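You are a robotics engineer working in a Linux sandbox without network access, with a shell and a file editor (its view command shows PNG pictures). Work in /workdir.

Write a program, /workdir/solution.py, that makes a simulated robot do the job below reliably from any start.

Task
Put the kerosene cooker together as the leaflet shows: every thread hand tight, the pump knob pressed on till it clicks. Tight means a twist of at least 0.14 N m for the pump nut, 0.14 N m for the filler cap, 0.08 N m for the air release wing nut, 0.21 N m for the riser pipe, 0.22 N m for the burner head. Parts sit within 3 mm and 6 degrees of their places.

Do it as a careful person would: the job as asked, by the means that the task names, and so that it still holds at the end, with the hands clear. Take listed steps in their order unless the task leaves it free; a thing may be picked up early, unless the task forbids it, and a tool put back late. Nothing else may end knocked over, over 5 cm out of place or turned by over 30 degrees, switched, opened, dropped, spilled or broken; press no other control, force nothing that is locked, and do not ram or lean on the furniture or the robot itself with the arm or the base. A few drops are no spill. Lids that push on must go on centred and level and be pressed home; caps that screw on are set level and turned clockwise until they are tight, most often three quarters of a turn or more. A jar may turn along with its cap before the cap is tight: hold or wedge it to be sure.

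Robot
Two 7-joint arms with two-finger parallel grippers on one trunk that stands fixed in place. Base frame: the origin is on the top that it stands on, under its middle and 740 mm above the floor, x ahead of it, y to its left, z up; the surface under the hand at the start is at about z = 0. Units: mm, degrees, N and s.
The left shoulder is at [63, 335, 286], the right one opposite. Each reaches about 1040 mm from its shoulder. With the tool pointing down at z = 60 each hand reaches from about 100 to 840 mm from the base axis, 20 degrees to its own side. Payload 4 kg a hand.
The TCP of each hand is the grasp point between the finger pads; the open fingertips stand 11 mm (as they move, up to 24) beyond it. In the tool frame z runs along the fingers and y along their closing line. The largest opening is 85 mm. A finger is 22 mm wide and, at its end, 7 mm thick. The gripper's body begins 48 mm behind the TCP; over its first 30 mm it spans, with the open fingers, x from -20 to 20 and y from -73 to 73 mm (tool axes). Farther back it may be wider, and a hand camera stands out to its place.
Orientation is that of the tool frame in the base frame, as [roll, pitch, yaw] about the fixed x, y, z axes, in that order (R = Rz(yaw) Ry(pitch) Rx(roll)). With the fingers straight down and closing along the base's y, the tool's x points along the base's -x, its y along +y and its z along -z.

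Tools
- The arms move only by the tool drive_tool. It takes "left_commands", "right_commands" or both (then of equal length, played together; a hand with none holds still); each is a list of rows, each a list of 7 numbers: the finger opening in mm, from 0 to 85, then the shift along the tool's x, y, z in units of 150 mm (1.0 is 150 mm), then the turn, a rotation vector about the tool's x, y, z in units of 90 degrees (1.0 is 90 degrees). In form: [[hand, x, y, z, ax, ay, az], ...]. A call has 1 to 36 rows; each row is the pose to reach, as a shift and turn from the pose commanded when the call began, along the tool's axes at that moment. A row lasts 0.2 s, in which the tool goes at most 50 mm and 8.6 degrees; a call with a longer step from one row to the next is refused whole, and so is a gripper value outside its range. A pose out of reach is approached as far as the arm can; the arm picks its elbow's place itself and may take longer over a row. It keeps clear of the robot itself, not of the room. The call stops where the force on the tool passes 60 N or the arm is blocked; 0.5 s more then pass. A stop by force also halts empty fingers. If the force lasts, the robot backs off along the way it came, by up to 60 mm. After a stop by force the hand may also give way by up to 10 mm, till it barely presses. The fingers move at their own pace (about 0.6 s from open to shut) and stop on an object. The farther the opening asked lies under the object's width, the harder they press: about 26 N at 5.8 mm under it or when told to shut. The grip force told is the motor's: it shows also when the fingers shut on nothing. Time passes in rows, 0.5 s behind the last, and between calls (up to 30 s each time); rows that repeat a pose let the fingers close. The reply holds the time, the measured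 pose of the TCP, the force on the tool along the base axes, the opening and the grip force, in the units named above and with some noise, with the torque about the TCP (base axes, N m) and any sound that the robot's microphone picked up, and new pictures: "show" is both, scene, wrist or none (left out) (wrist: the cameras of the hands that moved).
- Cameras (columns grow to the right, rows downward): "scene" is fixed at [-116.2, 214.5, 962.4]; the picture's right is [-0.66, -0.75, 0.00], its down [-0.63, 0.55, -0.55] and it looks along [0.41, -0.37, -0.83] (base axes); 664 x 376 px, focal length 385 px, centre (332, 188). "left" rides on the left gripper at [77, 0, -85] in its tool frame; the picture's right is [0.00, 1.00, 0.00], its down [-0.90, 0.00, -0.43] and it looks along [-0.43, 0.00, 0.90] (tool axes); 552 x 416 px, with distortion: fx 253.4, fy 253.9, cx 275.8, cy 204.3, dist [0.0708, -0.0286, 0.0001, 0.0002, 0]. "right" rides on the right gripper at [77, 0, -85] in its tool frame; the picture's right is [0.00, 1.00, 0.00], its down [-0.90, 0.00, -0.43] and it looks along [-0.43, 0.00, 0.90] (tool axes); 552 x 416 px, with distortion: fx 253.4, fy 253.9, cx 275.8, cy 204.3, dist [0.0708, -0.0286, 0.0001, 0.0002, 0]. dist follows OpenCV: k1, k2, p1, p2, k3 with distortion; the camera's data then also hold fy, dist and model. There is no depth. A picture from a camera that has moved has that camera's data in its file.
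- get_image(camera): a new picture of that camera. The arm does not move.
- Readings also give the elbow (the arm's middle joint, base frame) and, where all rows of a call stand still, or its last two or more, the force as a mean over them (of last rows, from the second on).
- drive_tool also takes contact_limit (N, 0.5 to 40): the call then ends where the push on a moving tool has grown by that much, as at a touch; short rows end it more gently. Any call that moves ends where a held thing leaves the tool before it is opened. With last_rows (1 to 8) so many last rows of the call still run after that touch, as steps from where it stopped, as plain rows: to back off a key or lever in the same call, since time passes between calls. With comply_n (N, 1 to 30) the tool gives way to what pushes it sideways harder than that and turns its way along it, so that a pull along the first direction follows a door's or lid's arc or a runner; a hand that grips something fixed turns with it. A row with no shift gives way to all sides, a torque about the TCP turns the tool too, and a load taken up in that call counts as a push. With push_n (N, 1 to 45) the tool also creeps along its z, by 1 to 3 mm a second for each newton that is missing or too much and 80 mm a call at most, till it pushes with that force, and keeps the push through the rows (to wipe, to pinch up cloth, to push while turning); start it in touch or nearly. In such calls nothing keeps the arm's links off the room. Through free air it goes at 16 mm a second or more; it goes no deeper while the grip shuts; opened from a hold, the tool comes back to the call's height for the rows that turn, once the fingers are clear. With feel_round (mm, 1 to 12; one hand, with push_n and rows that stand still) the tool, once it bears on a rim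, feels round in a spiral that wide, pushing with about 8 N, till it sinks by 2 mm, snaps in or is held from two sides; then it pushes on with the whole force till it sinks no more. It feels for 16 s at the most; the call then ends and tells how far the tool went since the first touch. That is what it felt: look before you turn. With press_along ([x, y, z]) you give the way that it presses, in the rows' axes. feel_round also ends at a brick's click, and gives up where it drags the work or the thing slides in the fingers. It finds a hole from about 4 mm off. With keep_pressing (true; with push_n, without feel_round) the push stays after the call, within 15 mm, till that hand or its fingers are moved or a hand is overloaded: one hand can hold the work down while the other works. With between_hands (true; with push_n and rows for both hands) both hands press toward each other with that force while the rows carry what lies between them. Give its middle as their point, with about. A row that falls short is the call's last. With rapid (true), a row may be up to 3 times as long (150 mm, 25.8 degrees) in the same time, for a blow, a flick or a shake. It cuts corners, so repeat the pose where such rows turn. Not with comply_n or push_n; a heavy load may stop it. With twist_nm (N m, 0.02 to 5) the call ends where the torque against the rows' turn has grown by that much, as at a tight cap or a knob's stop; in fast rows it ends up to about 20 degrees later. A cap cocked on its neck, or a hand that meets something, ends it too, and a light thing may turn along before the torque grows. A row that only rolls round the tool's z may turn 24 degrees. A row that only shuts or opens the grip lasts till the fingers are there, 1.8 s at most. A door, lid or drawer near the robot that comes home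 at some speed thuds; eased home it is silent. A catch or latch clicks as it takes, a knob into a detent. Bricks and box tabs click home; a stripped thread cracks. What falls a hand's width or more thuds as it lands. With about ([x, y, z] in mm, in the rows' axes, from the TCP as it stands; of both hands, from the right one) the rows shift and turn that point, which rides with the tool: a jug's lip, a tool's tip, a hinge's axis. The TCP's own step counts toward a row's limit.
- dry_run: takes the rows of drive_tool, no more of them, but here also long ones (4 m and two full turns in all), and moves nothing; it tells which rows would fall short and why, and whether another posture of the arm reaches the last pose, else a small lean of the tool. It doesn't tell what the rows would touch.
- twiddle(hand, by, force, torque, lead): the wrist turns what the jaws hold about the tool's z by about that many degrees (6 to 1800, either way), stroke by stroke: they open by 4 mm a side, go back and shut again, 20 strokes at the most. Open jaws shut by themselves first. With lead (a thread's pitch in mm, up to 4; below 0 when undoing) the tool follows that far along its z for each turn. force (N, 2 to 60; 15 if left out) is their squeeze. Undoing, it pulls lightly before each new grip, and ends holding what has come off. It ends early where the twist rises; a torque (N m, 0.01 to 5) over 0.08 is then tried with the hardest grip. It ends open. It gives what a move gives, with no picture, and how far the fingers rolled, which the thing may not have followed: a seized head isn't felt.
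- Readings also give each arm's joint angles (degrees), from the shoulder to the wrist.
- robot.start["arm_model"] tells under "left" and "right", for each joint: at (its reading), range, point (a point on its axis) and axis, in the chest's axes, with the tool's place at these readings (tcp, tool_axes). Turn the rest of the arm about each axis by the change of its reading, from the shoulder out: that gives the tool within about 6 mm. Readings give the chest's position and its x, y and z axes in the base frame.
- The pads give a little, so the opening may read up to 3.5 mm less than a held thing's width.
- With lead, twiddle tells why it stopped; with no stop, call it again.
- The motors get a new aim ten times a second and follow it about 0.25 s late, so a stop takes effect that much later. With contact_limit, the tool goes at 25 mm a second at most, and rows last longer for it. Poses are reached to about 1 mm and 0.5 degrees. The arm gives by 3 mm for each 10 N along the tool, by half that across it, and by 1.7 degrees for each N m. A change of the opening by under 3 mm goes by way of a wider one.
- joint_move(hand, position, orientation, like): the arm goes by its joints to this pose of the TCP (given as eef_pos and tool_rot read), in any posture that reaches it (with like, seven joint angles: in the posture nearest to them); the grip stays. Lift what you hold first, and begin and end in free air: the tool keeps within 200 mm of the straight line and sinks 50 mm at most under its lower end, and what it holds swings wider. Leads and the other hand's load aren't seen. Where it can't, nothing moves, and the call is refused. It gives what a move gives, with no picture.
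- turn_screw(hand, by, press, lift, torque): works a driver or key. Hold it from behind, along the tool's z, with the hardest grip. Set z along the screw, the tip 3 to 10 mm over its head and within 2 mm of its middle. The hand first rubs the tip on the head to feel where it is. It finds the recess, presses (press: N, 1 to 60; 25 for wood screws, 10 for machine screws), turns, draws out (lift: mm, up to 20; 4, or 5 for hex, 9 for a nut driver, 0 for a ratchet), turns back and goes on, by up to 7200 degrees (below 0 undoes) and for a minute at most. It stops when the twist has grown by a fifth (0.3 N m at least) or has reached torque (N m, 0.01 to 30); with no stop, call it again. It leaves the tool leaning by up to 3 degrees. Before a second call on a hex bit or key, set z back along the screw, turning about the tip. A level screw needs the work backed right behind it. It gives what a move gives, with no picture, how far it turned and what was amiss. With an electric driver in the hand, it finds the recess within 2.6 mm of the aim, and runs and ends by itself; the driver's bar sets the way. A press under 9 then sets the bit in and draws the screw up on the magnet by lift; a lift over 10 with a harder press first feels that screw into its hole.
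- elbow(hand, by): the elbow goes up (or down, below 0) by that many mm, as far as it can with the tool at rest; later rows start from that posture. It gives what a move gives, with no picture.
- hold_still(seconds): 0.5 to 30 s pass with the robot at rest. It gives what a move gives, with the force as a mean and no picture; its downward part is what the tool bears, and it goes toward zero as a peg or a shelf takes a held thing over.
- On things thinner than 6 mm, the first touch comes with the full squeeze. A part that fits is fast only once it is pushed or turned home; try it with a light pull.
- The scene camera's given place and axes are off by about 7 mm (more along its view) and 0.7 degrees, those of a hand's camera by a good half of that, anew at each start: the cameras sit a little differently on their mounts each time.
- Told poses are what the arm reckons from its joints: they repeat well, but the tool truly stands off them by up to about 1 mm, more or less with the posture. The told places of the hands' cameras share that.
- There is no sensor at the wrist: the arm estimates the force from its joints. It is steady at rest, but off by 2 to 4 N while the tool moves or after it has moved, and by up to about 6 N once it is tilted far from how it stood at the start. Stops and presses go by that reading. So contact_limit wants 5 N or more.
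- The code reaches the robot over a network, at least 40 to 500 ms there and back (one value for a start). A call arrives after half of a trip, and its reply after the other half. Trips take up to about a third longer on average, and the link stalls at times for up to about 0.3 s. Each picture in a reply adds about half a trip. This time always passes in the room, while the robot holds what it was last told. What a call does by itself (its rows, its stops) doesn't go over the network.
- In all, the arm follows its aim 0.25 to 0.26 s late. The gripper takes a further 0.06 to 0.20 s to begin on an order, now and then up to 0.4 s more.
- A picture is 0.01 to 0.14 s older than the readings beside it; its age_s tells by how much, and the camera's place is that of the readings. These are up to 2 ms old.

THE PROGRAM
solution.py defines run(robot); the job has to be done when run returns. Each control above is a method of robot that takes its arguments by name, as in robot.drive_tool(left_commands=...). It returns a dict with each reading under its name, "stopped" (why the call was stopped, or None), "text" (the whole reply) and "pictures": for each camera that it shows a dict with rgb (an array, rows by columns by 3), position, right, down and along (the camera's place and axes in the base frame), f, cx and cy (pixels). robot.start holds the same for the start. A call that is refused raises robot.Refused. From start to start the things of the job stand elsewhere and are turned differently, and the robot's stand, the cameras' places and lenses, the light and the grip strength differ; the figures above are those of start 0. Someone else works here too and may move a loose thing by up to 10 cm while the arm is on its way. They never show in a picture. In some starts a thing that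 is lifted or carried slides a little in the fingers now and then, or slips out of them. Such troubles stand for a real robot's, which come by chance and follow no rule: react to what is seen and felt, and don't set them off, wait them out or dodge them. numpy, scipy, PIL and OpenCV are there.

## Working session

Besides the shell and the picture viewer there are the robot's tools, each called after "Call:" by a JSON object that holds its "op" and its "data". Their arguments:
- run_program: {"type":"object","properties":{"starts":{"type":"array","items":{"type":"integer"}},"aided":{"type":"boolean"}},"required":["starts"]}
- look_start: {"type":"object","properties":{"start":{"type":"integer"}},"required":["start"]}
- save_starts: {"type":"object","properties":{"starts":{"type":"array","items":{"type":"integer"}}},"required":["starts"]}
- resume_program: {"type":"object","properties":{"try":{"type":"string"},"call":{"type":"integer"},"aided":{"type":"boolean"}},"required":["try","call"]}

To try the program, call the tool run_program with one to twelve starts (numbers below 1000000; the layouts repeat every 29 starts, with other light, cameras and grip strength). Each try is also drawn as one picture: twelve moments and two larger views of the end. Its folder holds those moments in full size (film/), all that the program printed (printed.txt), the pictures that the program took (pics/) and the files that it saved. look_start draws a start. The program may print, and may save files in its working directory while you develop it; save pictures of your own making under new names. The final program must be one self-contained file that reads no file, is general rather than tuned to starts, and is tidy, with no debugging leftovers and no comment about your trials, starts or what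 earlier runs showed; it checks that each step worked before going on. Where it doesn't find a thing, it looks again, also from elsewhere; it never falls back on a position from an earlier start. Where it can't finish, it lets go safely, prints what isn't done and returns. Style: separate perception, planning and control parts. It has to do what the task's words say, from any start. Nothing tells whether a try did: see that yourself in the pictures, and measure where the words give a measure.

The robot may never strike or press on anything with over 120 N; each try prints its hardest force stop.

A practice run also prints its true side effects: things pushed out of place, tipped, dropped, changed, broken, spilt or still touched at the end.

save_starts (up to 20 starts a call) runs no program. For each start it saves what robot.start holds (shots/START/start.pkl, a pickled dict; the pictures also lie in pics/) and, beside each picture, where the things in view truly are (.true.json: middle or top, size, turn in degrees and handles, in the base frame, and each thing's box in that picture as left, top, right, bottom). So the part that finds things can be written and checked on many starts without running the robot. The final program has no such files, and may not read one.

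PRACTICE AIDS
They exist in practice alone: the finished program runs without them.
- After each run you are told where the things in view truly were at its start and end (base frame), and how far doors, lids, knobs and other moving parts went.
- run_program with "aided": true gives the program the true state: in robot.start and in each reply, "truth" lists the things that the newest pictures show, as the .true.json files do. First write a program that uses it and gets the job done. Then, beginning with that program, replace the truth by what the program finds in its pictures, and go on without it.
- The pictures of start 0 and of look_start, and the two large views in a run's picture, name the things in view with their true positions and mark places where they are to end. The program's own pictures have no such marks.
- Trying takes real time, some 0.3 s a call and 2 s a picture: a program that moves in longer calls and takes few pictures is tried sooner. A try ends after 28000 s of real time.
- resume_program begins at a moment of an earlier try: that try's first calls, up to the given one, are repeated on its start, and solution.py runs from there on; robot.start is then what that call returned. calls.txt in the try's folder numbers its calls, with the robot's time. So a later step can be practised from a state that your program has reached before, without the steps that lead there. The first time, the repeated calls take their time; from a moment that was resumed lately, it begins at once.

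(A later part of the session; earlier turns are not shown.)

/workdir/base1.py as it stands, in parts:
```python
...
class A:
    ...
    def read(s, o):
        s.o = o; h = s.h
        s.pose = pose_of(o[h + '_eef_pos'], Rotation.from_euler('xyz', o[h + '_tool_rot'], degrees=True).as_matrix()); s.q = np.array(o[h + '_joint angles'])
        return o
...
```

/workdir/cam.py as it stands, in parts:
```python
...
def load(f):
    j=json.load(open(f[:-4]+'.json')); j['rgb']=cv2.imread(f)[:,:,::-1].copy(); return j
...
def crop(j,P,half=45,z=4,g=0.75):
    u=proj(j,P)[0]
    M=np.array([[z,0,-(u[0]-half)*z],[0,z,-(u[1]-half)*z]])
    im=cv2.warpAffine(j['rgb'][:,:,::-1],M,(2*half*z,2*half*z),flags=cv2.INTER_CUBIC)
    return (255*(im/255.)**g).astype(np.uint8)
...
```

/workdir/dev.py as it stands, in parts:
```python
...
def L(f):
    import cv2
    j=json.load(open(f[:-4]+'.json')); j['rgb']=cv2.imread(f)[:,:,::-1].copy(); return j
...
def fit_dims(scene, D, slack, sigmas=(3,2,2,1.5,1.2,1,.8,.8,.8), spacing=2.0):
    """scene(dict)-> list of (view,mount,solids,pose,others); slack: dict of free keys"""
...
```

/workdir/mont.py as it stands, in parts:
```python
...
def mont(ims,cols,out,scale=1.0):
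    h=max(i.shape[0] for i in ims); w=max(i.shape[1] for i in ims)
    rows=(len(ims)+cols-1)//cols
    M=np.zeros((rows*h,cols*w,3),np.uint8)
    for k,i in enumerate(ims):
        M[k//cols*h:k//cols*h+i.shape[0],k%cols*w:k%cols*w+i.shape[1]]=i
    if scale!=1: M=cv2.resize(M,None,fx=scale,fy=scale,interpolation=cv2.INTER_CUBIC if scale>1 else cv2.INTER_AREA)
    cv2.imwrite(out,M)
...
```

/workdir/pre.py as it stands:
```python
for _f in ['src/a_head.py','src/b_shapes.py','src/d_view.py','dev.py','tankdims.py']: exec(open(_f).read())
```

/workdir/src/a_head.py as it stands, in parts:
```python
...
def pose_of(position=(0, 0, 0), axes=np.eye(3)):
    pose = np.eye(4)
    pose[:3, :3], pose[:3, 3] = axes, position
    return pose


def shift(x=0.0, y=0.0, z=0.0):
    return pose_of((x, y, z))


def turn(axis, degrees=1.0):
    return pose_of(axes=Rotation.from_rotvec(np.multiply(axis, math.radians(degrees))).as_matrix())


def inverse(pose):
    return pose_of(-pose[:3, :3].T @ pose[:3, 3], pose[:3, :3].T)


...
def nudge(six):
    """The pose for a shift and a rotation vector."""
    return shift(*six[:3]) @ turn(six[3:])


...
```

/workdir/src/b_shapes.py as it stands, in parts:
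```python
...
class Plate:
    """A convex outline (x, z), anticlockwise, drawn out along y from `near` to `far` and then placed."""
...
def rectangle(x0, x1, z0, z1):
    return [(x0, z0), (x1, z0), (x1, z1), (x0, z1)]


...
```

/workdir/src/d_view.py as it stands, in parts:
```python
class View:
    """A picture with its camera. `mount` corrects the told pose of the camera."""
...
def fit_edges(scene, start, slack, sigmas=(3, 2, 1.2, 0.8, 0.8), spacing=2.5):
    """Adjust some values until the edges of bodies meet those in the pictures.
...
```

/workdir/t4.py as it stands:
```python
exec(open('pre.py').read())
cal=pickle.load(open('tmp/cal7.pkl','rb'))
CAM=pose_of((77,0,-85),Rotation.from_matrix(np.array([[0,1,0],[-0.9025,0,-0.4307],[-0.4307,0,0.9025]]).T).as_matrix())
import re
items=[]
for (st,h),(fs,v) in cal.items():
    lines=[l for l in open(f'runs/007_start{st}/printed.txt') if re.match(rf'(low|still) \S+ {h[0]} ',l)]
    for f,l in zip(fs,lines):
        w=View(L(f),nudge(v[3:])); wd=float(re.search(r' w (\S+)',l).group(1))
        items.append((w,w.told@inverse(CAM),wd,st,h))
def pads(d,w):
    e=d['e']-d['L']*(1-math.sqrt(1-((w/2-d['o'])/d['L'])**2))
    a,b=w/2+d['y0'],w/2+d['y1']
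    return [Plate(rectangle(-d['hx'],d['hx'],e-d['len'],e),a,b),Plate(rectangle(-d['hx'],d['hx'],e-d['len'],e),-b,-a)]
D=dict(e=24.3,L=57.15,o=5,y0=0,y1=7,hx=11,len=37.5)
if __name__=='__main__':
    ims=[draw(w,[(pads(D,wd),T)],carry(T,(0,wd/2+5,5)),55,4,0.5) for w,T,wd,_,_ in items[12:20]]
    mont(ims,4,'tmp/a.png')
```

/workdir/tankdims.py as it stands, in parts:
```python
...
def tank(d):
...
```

View /workdir/tmp/a.png

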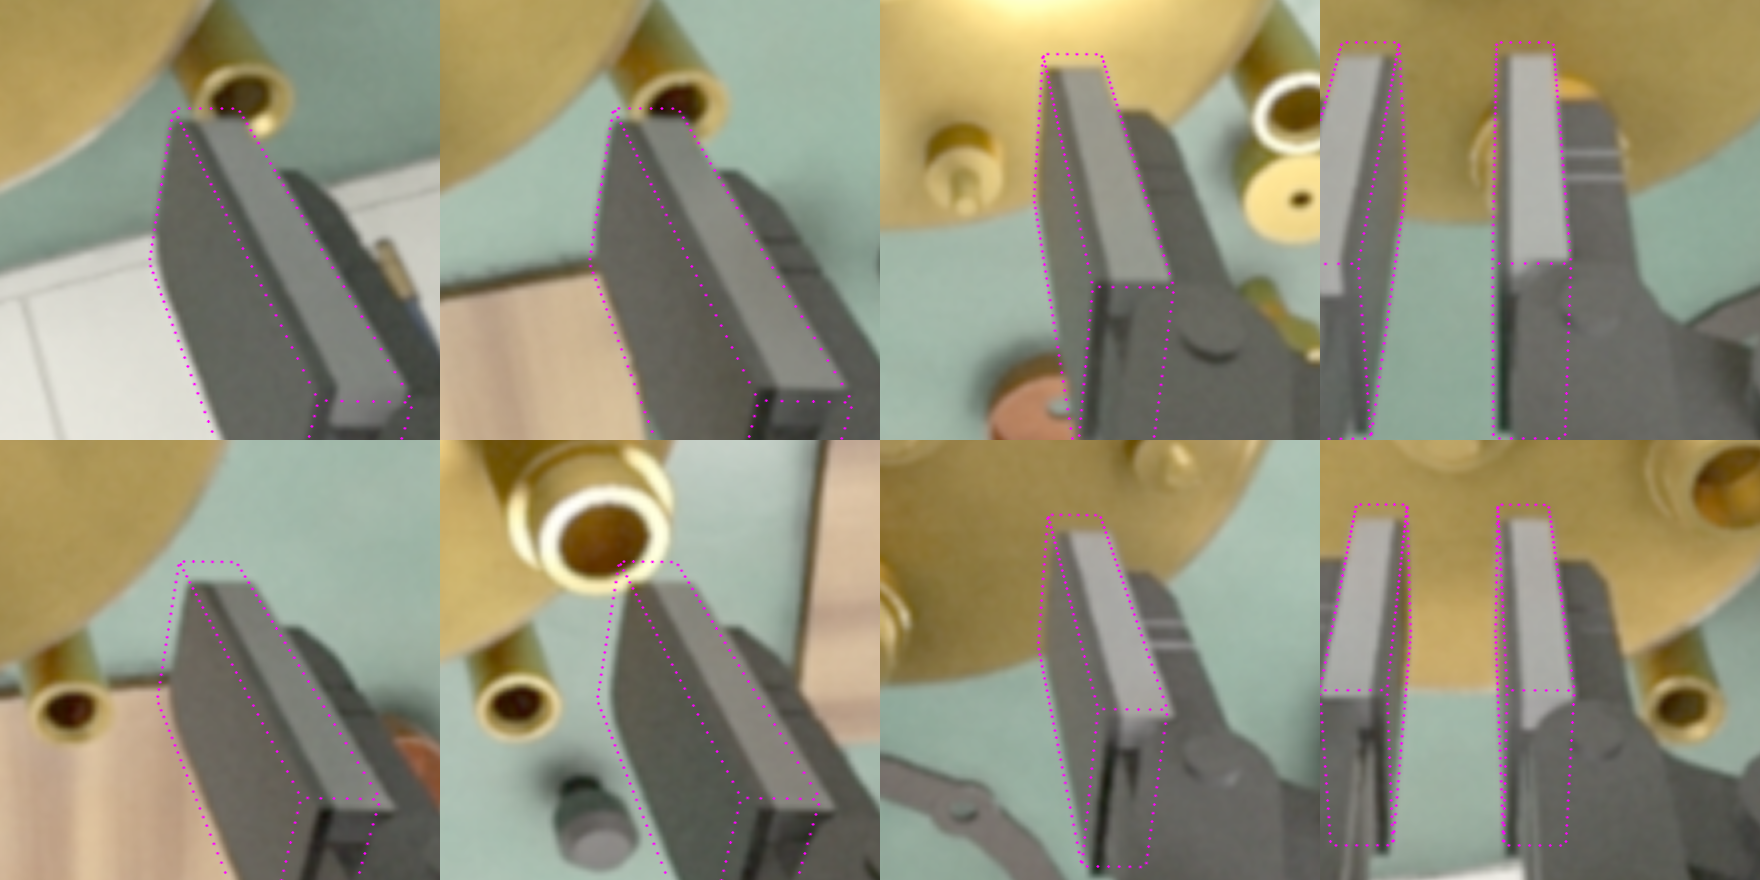

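```bash
cd /workdir && cat > t5.py <<'E'
exec(open('t4.py').read().split("\nif __name__")[0])
exec(open('tankdims.py').read()); S=tank(D)
PD=dict(e=22.5,L=57.15,o=5,y0=0,y1=7.3,hx=11,len=36)
def pads(d,w):
    e=d['e']-d['L']*(1-math.sqrt(1-((w/2-d['o'])/d['L'])**2))
    a,b=w/2+d['y0'],w/2+d['y1']
    return [Plate(rectangle(-d['hx'],d['hx'],e-d['len'],e),a,b),Plate(rectangle(-d['hx'],d['hx'],e-d['len'],e),-b,-a)]
for (st,h),(fs,v) in cal.items():
    it=[i for i in items if i[3]==st and i[4]==h]; f0=it[0][0].focal.copy(); k0=it[0][0].radial.copy(); c0=it[0][0].centre.copy()
    d=dict(x=v[0],y=v[1],yaw=v[2],z=0,fs=0,k=0,cx=0,cy=0,**{f'm{i}':v[3+i] for i in range(6)})
    def sc(d):
        m=nudge([d[f'm{i}'] for i in range(6)]); T=shift(d['x'],d['y'],d['z'])@turn(Z,d['yaw'])
        for i in it: i[0].focal=f0*(1+d['fs']/100); i[0].radial=k0+[d['k']/100,0]; i[0].centre=c0+[d['cx'],d['cy']]
        return [(w,m,S,T,[(pads(PD,wd),Tt)]) for w,Tt,wd,_,_ in it]
    sl={k:3 for k in d if k not in('z','k','cx','cy')}; sl.update(m3=.5,m4=.5,m5=.5)
    print(st,h,f0,k0,c0); d=fit_dims(sc,d,sl,(2,1.5,1,1,.8,.8))
    sc(d); m=nudge([d[f'm{i}'] for i in range(6)])
    e=fit_dims(lambda e:[(w,m,pads(e,wd),Tt@shift(e['x'],e['y']),()) for w,Tt,wd,_,_ in it],{**PD,'x':0,'y':0},dict(e=3,x=3,y=3,y0=2,y1=2,len=3),(4,3,3,2,1.5,1,.8))
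E
python3 t5.py | grep -v ^supp
```

```text
4 left [253.4 253.9] [ 0.07 -0.03] [275.3 203.8]
{'x': 404.67, 'y': 20.18, 'yaw': 166.07, 'fs': 1.16, 'm0': -3.81, 'm1': -0.81, 'm2': -8.54, 'm3': -0.31, 'm4': 0.01, 'm5': 0.11}
{'e': 23.16, 'x': 0.83, 'y': 0.1, 'y0': 0.07, 'y1': 6.68, 'len': 37.45}
4 right [253.4 253.9] [ 0.07 -0.03] [275.3 203.8]
{'x': 404.05, 'y': 18.2, 'yaw': 166.0, 'fs': -0.22, 'm0': -3.18, 'm1': -0.23, 'm2': 4.6, 'm3': -0.5, 'm4': -0.35, 'm5': 0.06}
{'e': 25.41, 'x': -0.16, 'y': 0.31, 'y0': 0.35, 'y1': 6.99, 'len': 37.32}
9 left [253.4 253.9] [ 0.07 -0.03] [275.3 203.8]
{'x': 413.17, 'y': -118.88, 'yaw': -86.68, 'fs': 0.31, 'm0': -1.14, 'm1': 0.97, 'm2': -3.94, 'm3': -0.03, 'm4': -0.11, 'm5': -0.01}
{'e': 23.38, 'x': 0.45, 'y': 0.15, 'y0': 0.21, 'y1': 6.88, 'len': 37.11}
9 right [253.4 253.9] [ 0.07 -0.03] [275.3 203.8]
{'x': 414.06, 'y': -118.25, 'yaw': -86.84, 'fs': -0.37, 'm0': 7.12, 'm1': -0.55, 'm2': 2.52, 'm3': 0.01, 'm4': 0.08, 'm5': -0.12}
{'e': 24.7, 'x': 0.42, 'y': 0.1, 'y0': 0.21, 'y1': 6.84, 'len': 38.6}
12 left [253.4 253.9] [ 0.07 -0.03] [275.3 203.8]
{'x': 352.86, 'y': -50.45, 'yaw': -109.46, 'fs': 0.2, 'm0': 2.16, 'm1': -0.39, 'm2': -13.33, 'm3': -0.13, 'm4': 0.03, 'm5': -0.15}
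{'e': 21.04, 'x': 2.0, 'y': 0.07, 'y0': 0.15, 'y1': 6.7, 'len': 36.98}
12 right [253.4 253.9] [ 0.07 -0.03] [275.3 203.8]
{'x': 355.43, 'y': -49.17, 'yaw': -109.25, 'fs': 0.25, 'm0': -1.59, 'm1': 1.32, 'm2': -8.77, 'm3': -0.6, 'm4': 0.53, 'm5': 0.12}
{'e': 24.85, 'x': 0.29, 'y': 0.08, 'y0': 0.12, 'y1': 6.73, 'len': 37.18}
14 left [253.4 253.9] [ 0.07 -0.03] [275.3 203.8]
{'x': 389.75, 'y': -61.11, 'yaw': 65.88, 'fs': -0.03, 'm0': -3.83, 'm1': 1.47, 'm2': -4.5, 'm3': -0.35, 'm4': 0.48, 'm5': 0.23}
{'e': 24.03, 'x': 0.22, 'y': -0.15, 'y0': 0.18, 'y1': 6.87, 'len': 37.18}
14 right [253.4 253.9] [ 0.07 -0.03] [275.3 203.8]
{'x': 387.97, 'y': -59.98, 'yaw': 66.11, 'fs': -0.05, 'm0': -2.05, 'm1': -0.77, 'm2': 7.97, 'm3': 0.06, 'm4': 0.02, 'm5': -0.09}
{'e': 25.7, 'x': -0.28, 'y': -0.06, 'y0': 0.25, 'y1': 6.94, 'len': 39.08}
```

```bash
cd /workdir && cat > t6.py <<'E'
exec(open('pre.py').read())
for i in range(0,29,3):
    s=pickle.load(open(f'shots/{i}/start.pkl','rb'))
    for h in ('left','right'):
        T=pose_of(s[h+'_eef_pos'],Rotation.from_euler('xyz',s[h+'_tool_rot'],degrees=True).as_matrix())
        v=View(s['pictures'][h]); M=inverse(T)@v.told
        print(i,h,M[:3,3],M[:3,2],s['pictures'][h]['f'],s['pictures'][h]['cx'],s['pictures'][h]['dist'][:2],end=' | ')
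    print(s['pictures']['scene']['f'])
E
python3 t6.py; grep -E "^(low|still)" runs/007_start12/printed.txt | cut -c1-90; cat runs/007_start12/pics/009_left.json
```

```text
0 left [ 77.1   -0.57 -84.1 ] [-0.43  0.    0.9 ] 253.4 275.8 [ 0.07 -0.03] | 0 right [ 77.5   1.  -84.8] [-0.43  0.    0.9 ] 253.4 275.8 [ 0.07 -0.03] | 385.4
3 left [ 76.1   0.5 -83.9] [-0.43  0.    0.9 ] 253.4 275.8 [ 0.07 -0.03] | 3 right [ 76.6   -1.35 -84.97] [-0.43  0.    0.9 ] 253.4 275.8 [ 0.07 -0.03] | 516.5
6 left [ 76.8   -0.67 -84.  ] [-0.43  0.    0.9 ] 253.4 275.8 [ 0.07 -0.03] | 6 right [ 78.2   0.3 -85. ] [-0.43  0.    0.9 ] 253.4 275.8 [ 0.07 -0.03] | 516.5
9 left [ 77.3    0.27 -84.1 ] [-0.43 -0.    0.9 ] 253.4 275.8 [ 0.07 -0.03] | 9 right [ 76.35   0.7  -84.97] [-0.43 -0.    0.9 ] 253.4 275.8 [ 0.07 -0.03] | 458.9
12 left [ 76.56   0.23 -81.23] [-0.43 -0.    0.9 ] 253.4 275.8 [ 0.07 -0.03] | 12 right [ 75.86   1.33 -85.13] [-0.43 -0.    0.9 ] 253.4 275.8 [ 0.07 -0.03] | 432.3
15 left [ 77.15   0.3  -83.83] [-0.43  0.    0.9 ] 253.4 275.8 [ 0.07 -0.03] | 15 right [ 75.85   0.92 -84.93] [-0.43  0.    0.9 ] 253.4 275.8 [ 0.07 -0.03] | 478.5
18 left [ 77.3  -0.7 -83.6] [-0.43  0.    0.9 ] 253.4 275.8 [ 0.07 -0.03] | 18 right [ 77.5   1.  -84.9] [-0.43  0.    0.9 ] 253.4 275.8 [ 0.07 -0.03] | 488.2
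21 left [ 77.2    0.63 -83.5 ] [-0.43  0.    0.9 ] 253.4 275.8 [ 0.07 -0.03] | 21 right [ 75.    0.3 -85.1] [-0.43 -0.    0.9 ] 253.4 275.8 [ 0.07 -0.03] | 491.6
24 left [ 76.4   0.2 -83.9] [-0.43 -0.    0.9 ] 253.4 275.8 [ 0.07 -0.03] | 24 right [ 76.3   -0.89 -84.6 ] [-0.43 -0.    0.9 ] 253.4 275.8 [ 0.07 -0.03] | 332.8
27 left [ 76.1  -0.1 -83.9] [-0.43 -0.    0.9 ] 253.4 275.8 [ 0.07 -0.03] | 27 right [ 77.2  -1.5 -84.8] [-0.43 -0.    0.9 ] 253.4 275.8 [ 0.07 -0.03] | 427.6
low 24.6 l [354.1, -50.1, 164.9] err [-0.1  0.1  0.1] [ 0.   0.2 -0.2] w 85.1 0.0 F [0.9, 
still 27.1 l [354.2, -49.9, 165.0] err [ 0.2 -0.1  0. ] [-0.1 -0.1  0. ] w 85.1 0.1 F [0.1
still 29.9 l [353.9, -49.8, 165.2] err [-0.2  0.1 -0.2] [-0.1 -0.1 -0.1] w 45.2 0.0 F [0.9
still 32.8 l [354.1, -49.8, 164.9] err [-0.1  0.2  0.1] [ 0.1  0.2 -0.3] w 12.5 0.1 F [0.2
low 48.3 r [354.0, -50.2, 165.1] err [-0.  -0.2 -0.1] [-0.  -0.1 -0.2] w 85.1 0.0 F [-0.7,
still 51.0 r [353.8, -49.8, 165.1] err [ 0.2 -0.2 -0.1] [-0.1  0.1 -0.1] w 85.1 0.1 F [0.3
still 53.7 r [354.5, -50.2, 165.4] err [ 0.5  0.2 -0.4] [-0.1  0.1  0. ] w 45.2 0.0 F [-0.
still 56.6 r [354.1, -50.1, 164.6] err [ 0.1 -0.1  0.4] [-0.2  0.  -0.1] w 12.2 0.1 F [-0.
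{"position": [428.7, -59.1, 245.9], "right": [-0.1287, -0.9916, 0.0017], "down": [-0.8944, 0.1169, 0.4315], "along": [-0.4282, 0.054, -0.9021], "f": 253.4, "cx": 275.8, "cy": 204.3, "fy": 253.9, "dist": [0.0708, -0.0286, 0.0001, 0.0002, 0], "model": "radial", "age_s": 0.103}
```

```bash
cd /workdir && cat > t6.py <<'E'
exec(open('pre.py').read())
import re
cal=pickle.load(open('tmp/cal7.pkl','rb'))
for (st,h),(fs,v) in cal.items():
    s=pickle.load(open(f'shots/{st}/start.pkl','rb'))
    T=pose_of(s[h+'_eef_pos'],Rotation.from_euler('xyz',s[h+'_tool_rot'],degrees=True).as_matrix())
    M=inverse(T)@View(s['pictures'][h]).told
    print(st,h,M[:3,3],end=' : ')
    lines=[l for l in open(f'runs/007_start{st}/printed.txt') if re.match(rf'(low|still) \S+ {h[0]} ',l)]
    for f,l in zip(fs,lines):
        p=np.array(eval(re.search(r'\[.*?\]',l).group(0))); w=View(L(f)); R=w.told[:3,:3]@M[:3,:3].T
        print(R.T@(w.told[:3,3]-p),end=' ')
    print(' true', (M@nudge(v[3:]))[:3,3])
E
python3 t6.py
```

```text
4 left [ 76.4   0.5 -83.7] : [ 76.77   0.59 -83.92] [ 77.36   0.07 -83.85] [ 76.63  -0.71 -83.67] [ 76.24   0.19 -83.79]  true [ 79.99  -3.15 -89.24]
4 right [ 76.4  -1.3 -85. ] : [ 76.65  -1.46 -85.06] [ 75.27   0.16 -85.13] [ 77.09   1.5  -85.19] [ 77.68  -0.05 -85.03]  true [ 74.6   -4.62 -81.15]
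9 left [ 77.3    0.27 -84.1 ] : [ 76.7   -0.56 -83.91] [ 76.48  -0.01 -84.09] [ 76.79   0.38 -84.09] [ 77.29   0.01 -83.66]  true [ 77.82  -0.86 -87.69]
9 right [ 76.35   0.7  -84.97] : [ 76.8    0.92 -84.85] [ 77.76   0.43 -84.7 ] [ 77.09  -1.23 -85.11] [ 75.76  -0.17 -84.62]  true [ 76.     7.85 -83.  ]
12 left [ 76.56   0.23 -81.23] : [ 75.86  -0.66 -80.85] [ 75.02  -0.16 -80.94] [ 75.31   0.76 -80.97] [ 76.43   0.13 -81.  ]  true [ 82.42   2.38 -92.78]
12 right [ 75.86   1.33 -85.13] : [ 75.66   1.29 -85.06] [ 78.02   1.2  -85.04] [ 77.89  -1.07 -84.63] [ 75.84  -1.13 -85.07]  true [ 78.22  -0.07 -93.23]
14 left [ 76.5  -0.4 -84. ] : [ 75.98   0.61 -83.92] [ 77.39   0.87 -83.73] [ 77.68  -0.46 -83.97] [ 76.51  -0.34 -84.06]  true [ 77.01  -4.01 -88.78]
14 right [ 77.65  -0.16 -84.84] : [ 77.89  -0.07 -84.76] [ 76.71  -0.97 -84.99] [ 75.71   0.2  -84.8 ] [ 77.1    1.16 -84.8 ]  true [ 74.97  -2.17 -77.38]
```

```bash
cd /workdir && cat > t5.py <<'E'
exec(open('t4.py').read().split("\nif __name__")[0])
exec(open('tankdims.py').read()); S=tank(D)
print(CAM)
PD=dict(e=24.5,L=57.15,o=5,y0=0.2,y1=6.8,hx=11,len=37.4)
def pads(d,w):
    e=d['e']-d['L']*(1-math.sqrt(1-((w/2-d['o'])/d['L'])**2))
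    a,b=w/2+d['y0'],w/2+d['y1']
    return [Plate(rectangle(-d['hx'],d['hx'],e-d['len'],e),a,b),Plate(rectangle(-d['hx'],d['hx'],e-d['len'],e),-b,-a)]
allit=[]
for (st,h),(fs,v) in cal.items():
    lines=[l for l in open(f'runs/007_start{st}/printed.txt') if re.match(rf'(low|still) \S+ {h[0]} ',l)]
    it=[i for i in items if i[3]==st and i[4]==h]; it2=[]
    for (w,Tt,wd,_,_),l in zip(it,lines):
        Tt=Tt.copy(); Tt[:3,3]=eval(re.search(r'\[.*?\]',l).group(0)); w.told=Tt@CAM; it2.append((w,Tt,wd))
    T=lambda v: shift(v[0],v[1])@turn(Z,v[2])
    f=fit_edges(lambda v:[(w,nudge(v[3:]),S,T(v),[(pads(PD,wd),Tt)]) for w,Tt,wd in it2],v,[1,1,1,4,4,4,.4,.4,.4],(6,5,4,3,2,1.5,1,.8,.8))
    g=fit_edges(lambda v:[(w,nudge(v),pads(PD,wd),Tt,()) for w,Tt,wd in it2],np.zeros(6),[4,4,6,.4,.4,.4],(10,8,6,5,4,3,2,1.5,1,.8,.8))
    m=nudge(f.values[3:])
    print(st,h,f.values,round(f.support,2),'fingers',g.values,round(g.support,2))
    e=fit_dims(lambda e:[(w,m,pads(e,wd),Tt@shift(e['x'],e['y']),()) for w,Tt,wd in it2],{**PD,'x':0,'y':0},dict(e=3,x=3,y=3,y0=2,y1=2,len=3,L=10,o=3,hx=1),(3,2,1.5,1,.8))
E
python3 t5.py | grep -v ^supp
```

```text
[[  0.    -0.9   -0.43  77.  ]
 [  1.     0.     0.     0.  ]
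 [  0.    -0.43   0.9  -85.  ]
 [  0.     0.     0.     1.  ]]
4 left [404.02  20.06 166.08  -3.78  -1.44  -5.4   -0.37  -0.06   0.08] 0.59 fingers [-3.29 -0.23 -6.35 -0.01 -0.25  0.26] 0.65
{'e': 24.08, 'x': 0.62, 'y': 0.01, 'y0': 0.03, 'y1': 6.69, 'len': 37.06, 'L': 58.6, 'o': 5.37, 'hx': 10.83}
4 right [403.85  19.62 166.08  -3.46  -0.06   4.32  -0.46  -0.3    0.01] 0.6 fingers [-1.49 -1.01 -1.34  0.28 -0.4  -0.09] 0.33
{'e': 24.63, 'x': -0.08, 'y': 0.13, 'y0': 0.27, 'y1': 6.97, 'len': 37.37, 'L': 58.11, 'o': 5.37, 'hx': 10.9}
9 left [ 413.64 -118.96  -86.72   -1.41    0.71   -2.43   -0.02   -0.08    0.03] 0.55 fingers [-1.13  1.39 -2.61  0.08 -0.1   0.3 ] 0.6
{'e': 23.79, 'x': 0.48, 'y': -0.06, 'y0': 0.13, 'y1': 6.86, 'len': 36.97, 'L': 57.38, 'o': 5.6, 'hx': 10.78}
9 right [ 413.65 -119.19  -86.86    6.99   -0.87    2.2    -0.13    0.07   -0.12] 0.56 fingers [ 1.54  1.53  1.56  0.12 -0.02  0.25] 0.24
{'e': 24.09, 'x': 0.63, 'y': -0.06, 'y0': 0.16, 'y1': 6.85, 'len': 37.15, 'L': 56.51, 'o': 5.97, 'hx': 10.88}
12 left [ 353.55  -50.76 -109.48    1.9    -0.72   -8.73   -0.09    0.06   -0.11] 0.59 fingers [ 2.09  0.45 -9.75  0.11 -0.04 -0.38] 0.63
{'e': 26.42, 'x': 0.61, 'y': -0.17, 'y0': 0.08, 'y1': 6.76, 'len': 38.75, 'L': 51.02, 'o': 5.81, 'hx': 10.74}
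12 right [ 354.26  -50.28 -109.31   -1.7     1.27   -8.29   -0.67    0.52    0.16] 0.62 fingers [-1.5   1.85 -7.45 -0.07  0.43  0.04] 0.61
{'e': 24.04, 'x': 0.35, 'y': -0.1, 'y0': 0.04, 'y1': 6.71, 'len': 37.05, 'L': 59.18, 'o': 5.14, 'hx': 10.83}
14 left [389.34 -60.37  65.87  -3.71   1.15  -3.5   -0.33   0.45   0.24] 0.59 fingers [-3.8   1.98 -4.31 -0.19  0.44 -0.03] 0.66
{'e': 24.61, 'x': 0.19, 'y': -0.08, 'y0': 0.14, 'y1': 6.88, 'len': 37.2, 'L': 60.88, 'o': 4.19, 'hx': 10.91}
14 right [389.06 -59.92  66.04  -1.96  -0.87   8.11   0.04  -0.    -0.03] 0.59 fingers [-2.26  2.2   1.19 -0.05  0.11 -0.25] 0.46
{'e': 26.86, 'x': -0.19, 'y': -0.06, 'y0': 0.22, 'y1': 6.93, 'len': 39.09, 'L': 50.16, 'o': 6.73, 'hx': 10.89}
```

```bash
cd /workdir && ls runs/006_start20/pics/*right.png | xargs -n1 basename | tr '\n' ' '; python3 -c "
from cam import *; from mont import mont; import glob
fs=sorted(glob.glob('runs/006_start20/pics/*right.png'))
ims=[]
for f in fs:
    j=load(f); 
    if abs(j['position'][0]-390)<8 and abs(j['position'][1]+260)<5 and j['position'][2]<240: ims.append(crop(j,(467,-260,50),55,4,0.6))
for n,P in [('061',(253,236,200)),('061',(251,184,60)),('056',(253,236,200)),('052',(425-58,253-78,3)),('047',(435,335,12)),('052',(415,170,12))]:
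    ims.append(crop(load(f'runs/005_start17/pics/{n}_left.png'),P,55,4,0.6))
mont(ims,4,'tmp/a.png')
"
```

```text
000_right.png 003_right.png 006_right.png 012_right.png 038_right.png 040_right.png 046_right.png 072_right.png 074_right.png 080_right.png 106_right.png 108_right.png 114_right.png 139_right.png 141_right.png 147_right.png 171_right.png 173_right.png 179_right.png 202_right.png 204_right.png 210_right.png 233_right.png 235_right.png 241_right.png 264_right.png 266_right.png 271_right.png 
```

View /workdir/tmp/a.png

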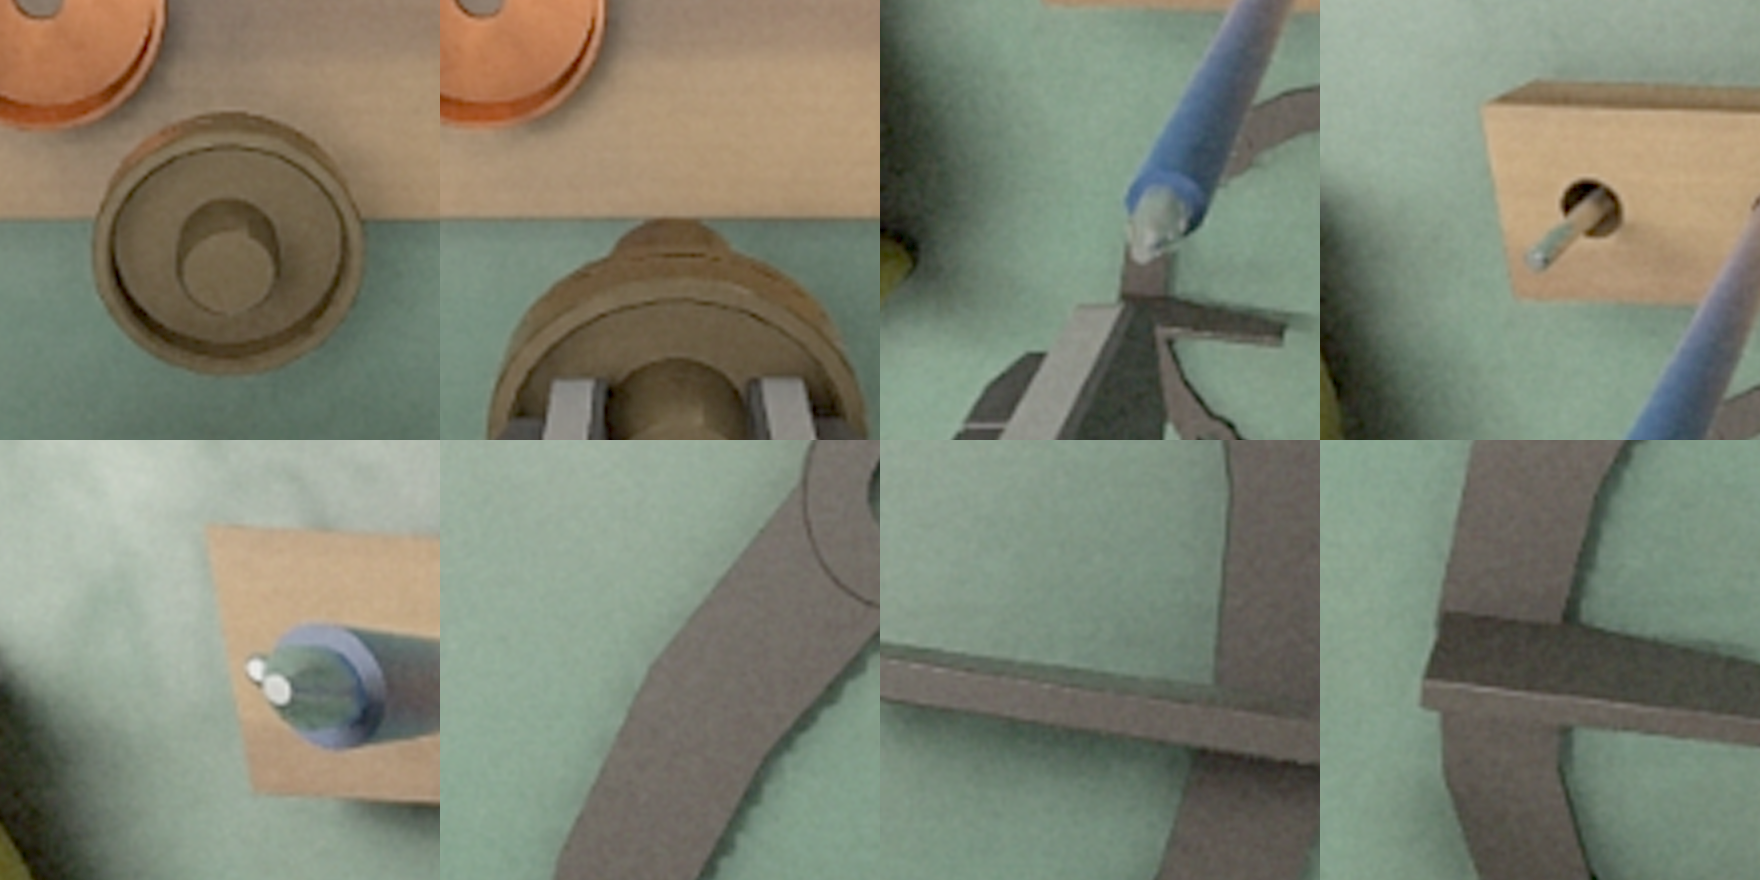

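```bash
cd /workdir; ls; ls src runs; wc -l src/*.py *.py
```

```text
base1.py
cam.py
dev.py
e1.py
e2.py
e3.py
e4.py
mont.py
pics
pre.py
runs
shots
solution.py
src
start0
t1.py
t2.py
t3.py
t4.py
t5.py
t6.py
tab.py
tankdims.py
tmp
runs:
003_start17
004_start17
005_start17
006_start20
007_start12
007_start14
007_start4
007_start9

src:
a_head.py
b_shapes.py
base0.py
d_view.py
f_kin.py
   78 src/a_head.py
  135 src/b_shapes.py
   42 src/base0.py
  123 src/d_view.py
   45 src/f_kin.py
   38 base1.py
   27 cam.py
   42 dev.py
   15 e1.py
   40 e2.py
   49 e3.py
   20 e4.py
   15 mont.py
    1 pre.py
  181 solution.py
   19 t1.py
   10 t2.py
   26 t3.py
   18 t4.py
   20 t5.py
   13 t6.py
   18 tab.py
   11 tankdims.py
  986 total
```

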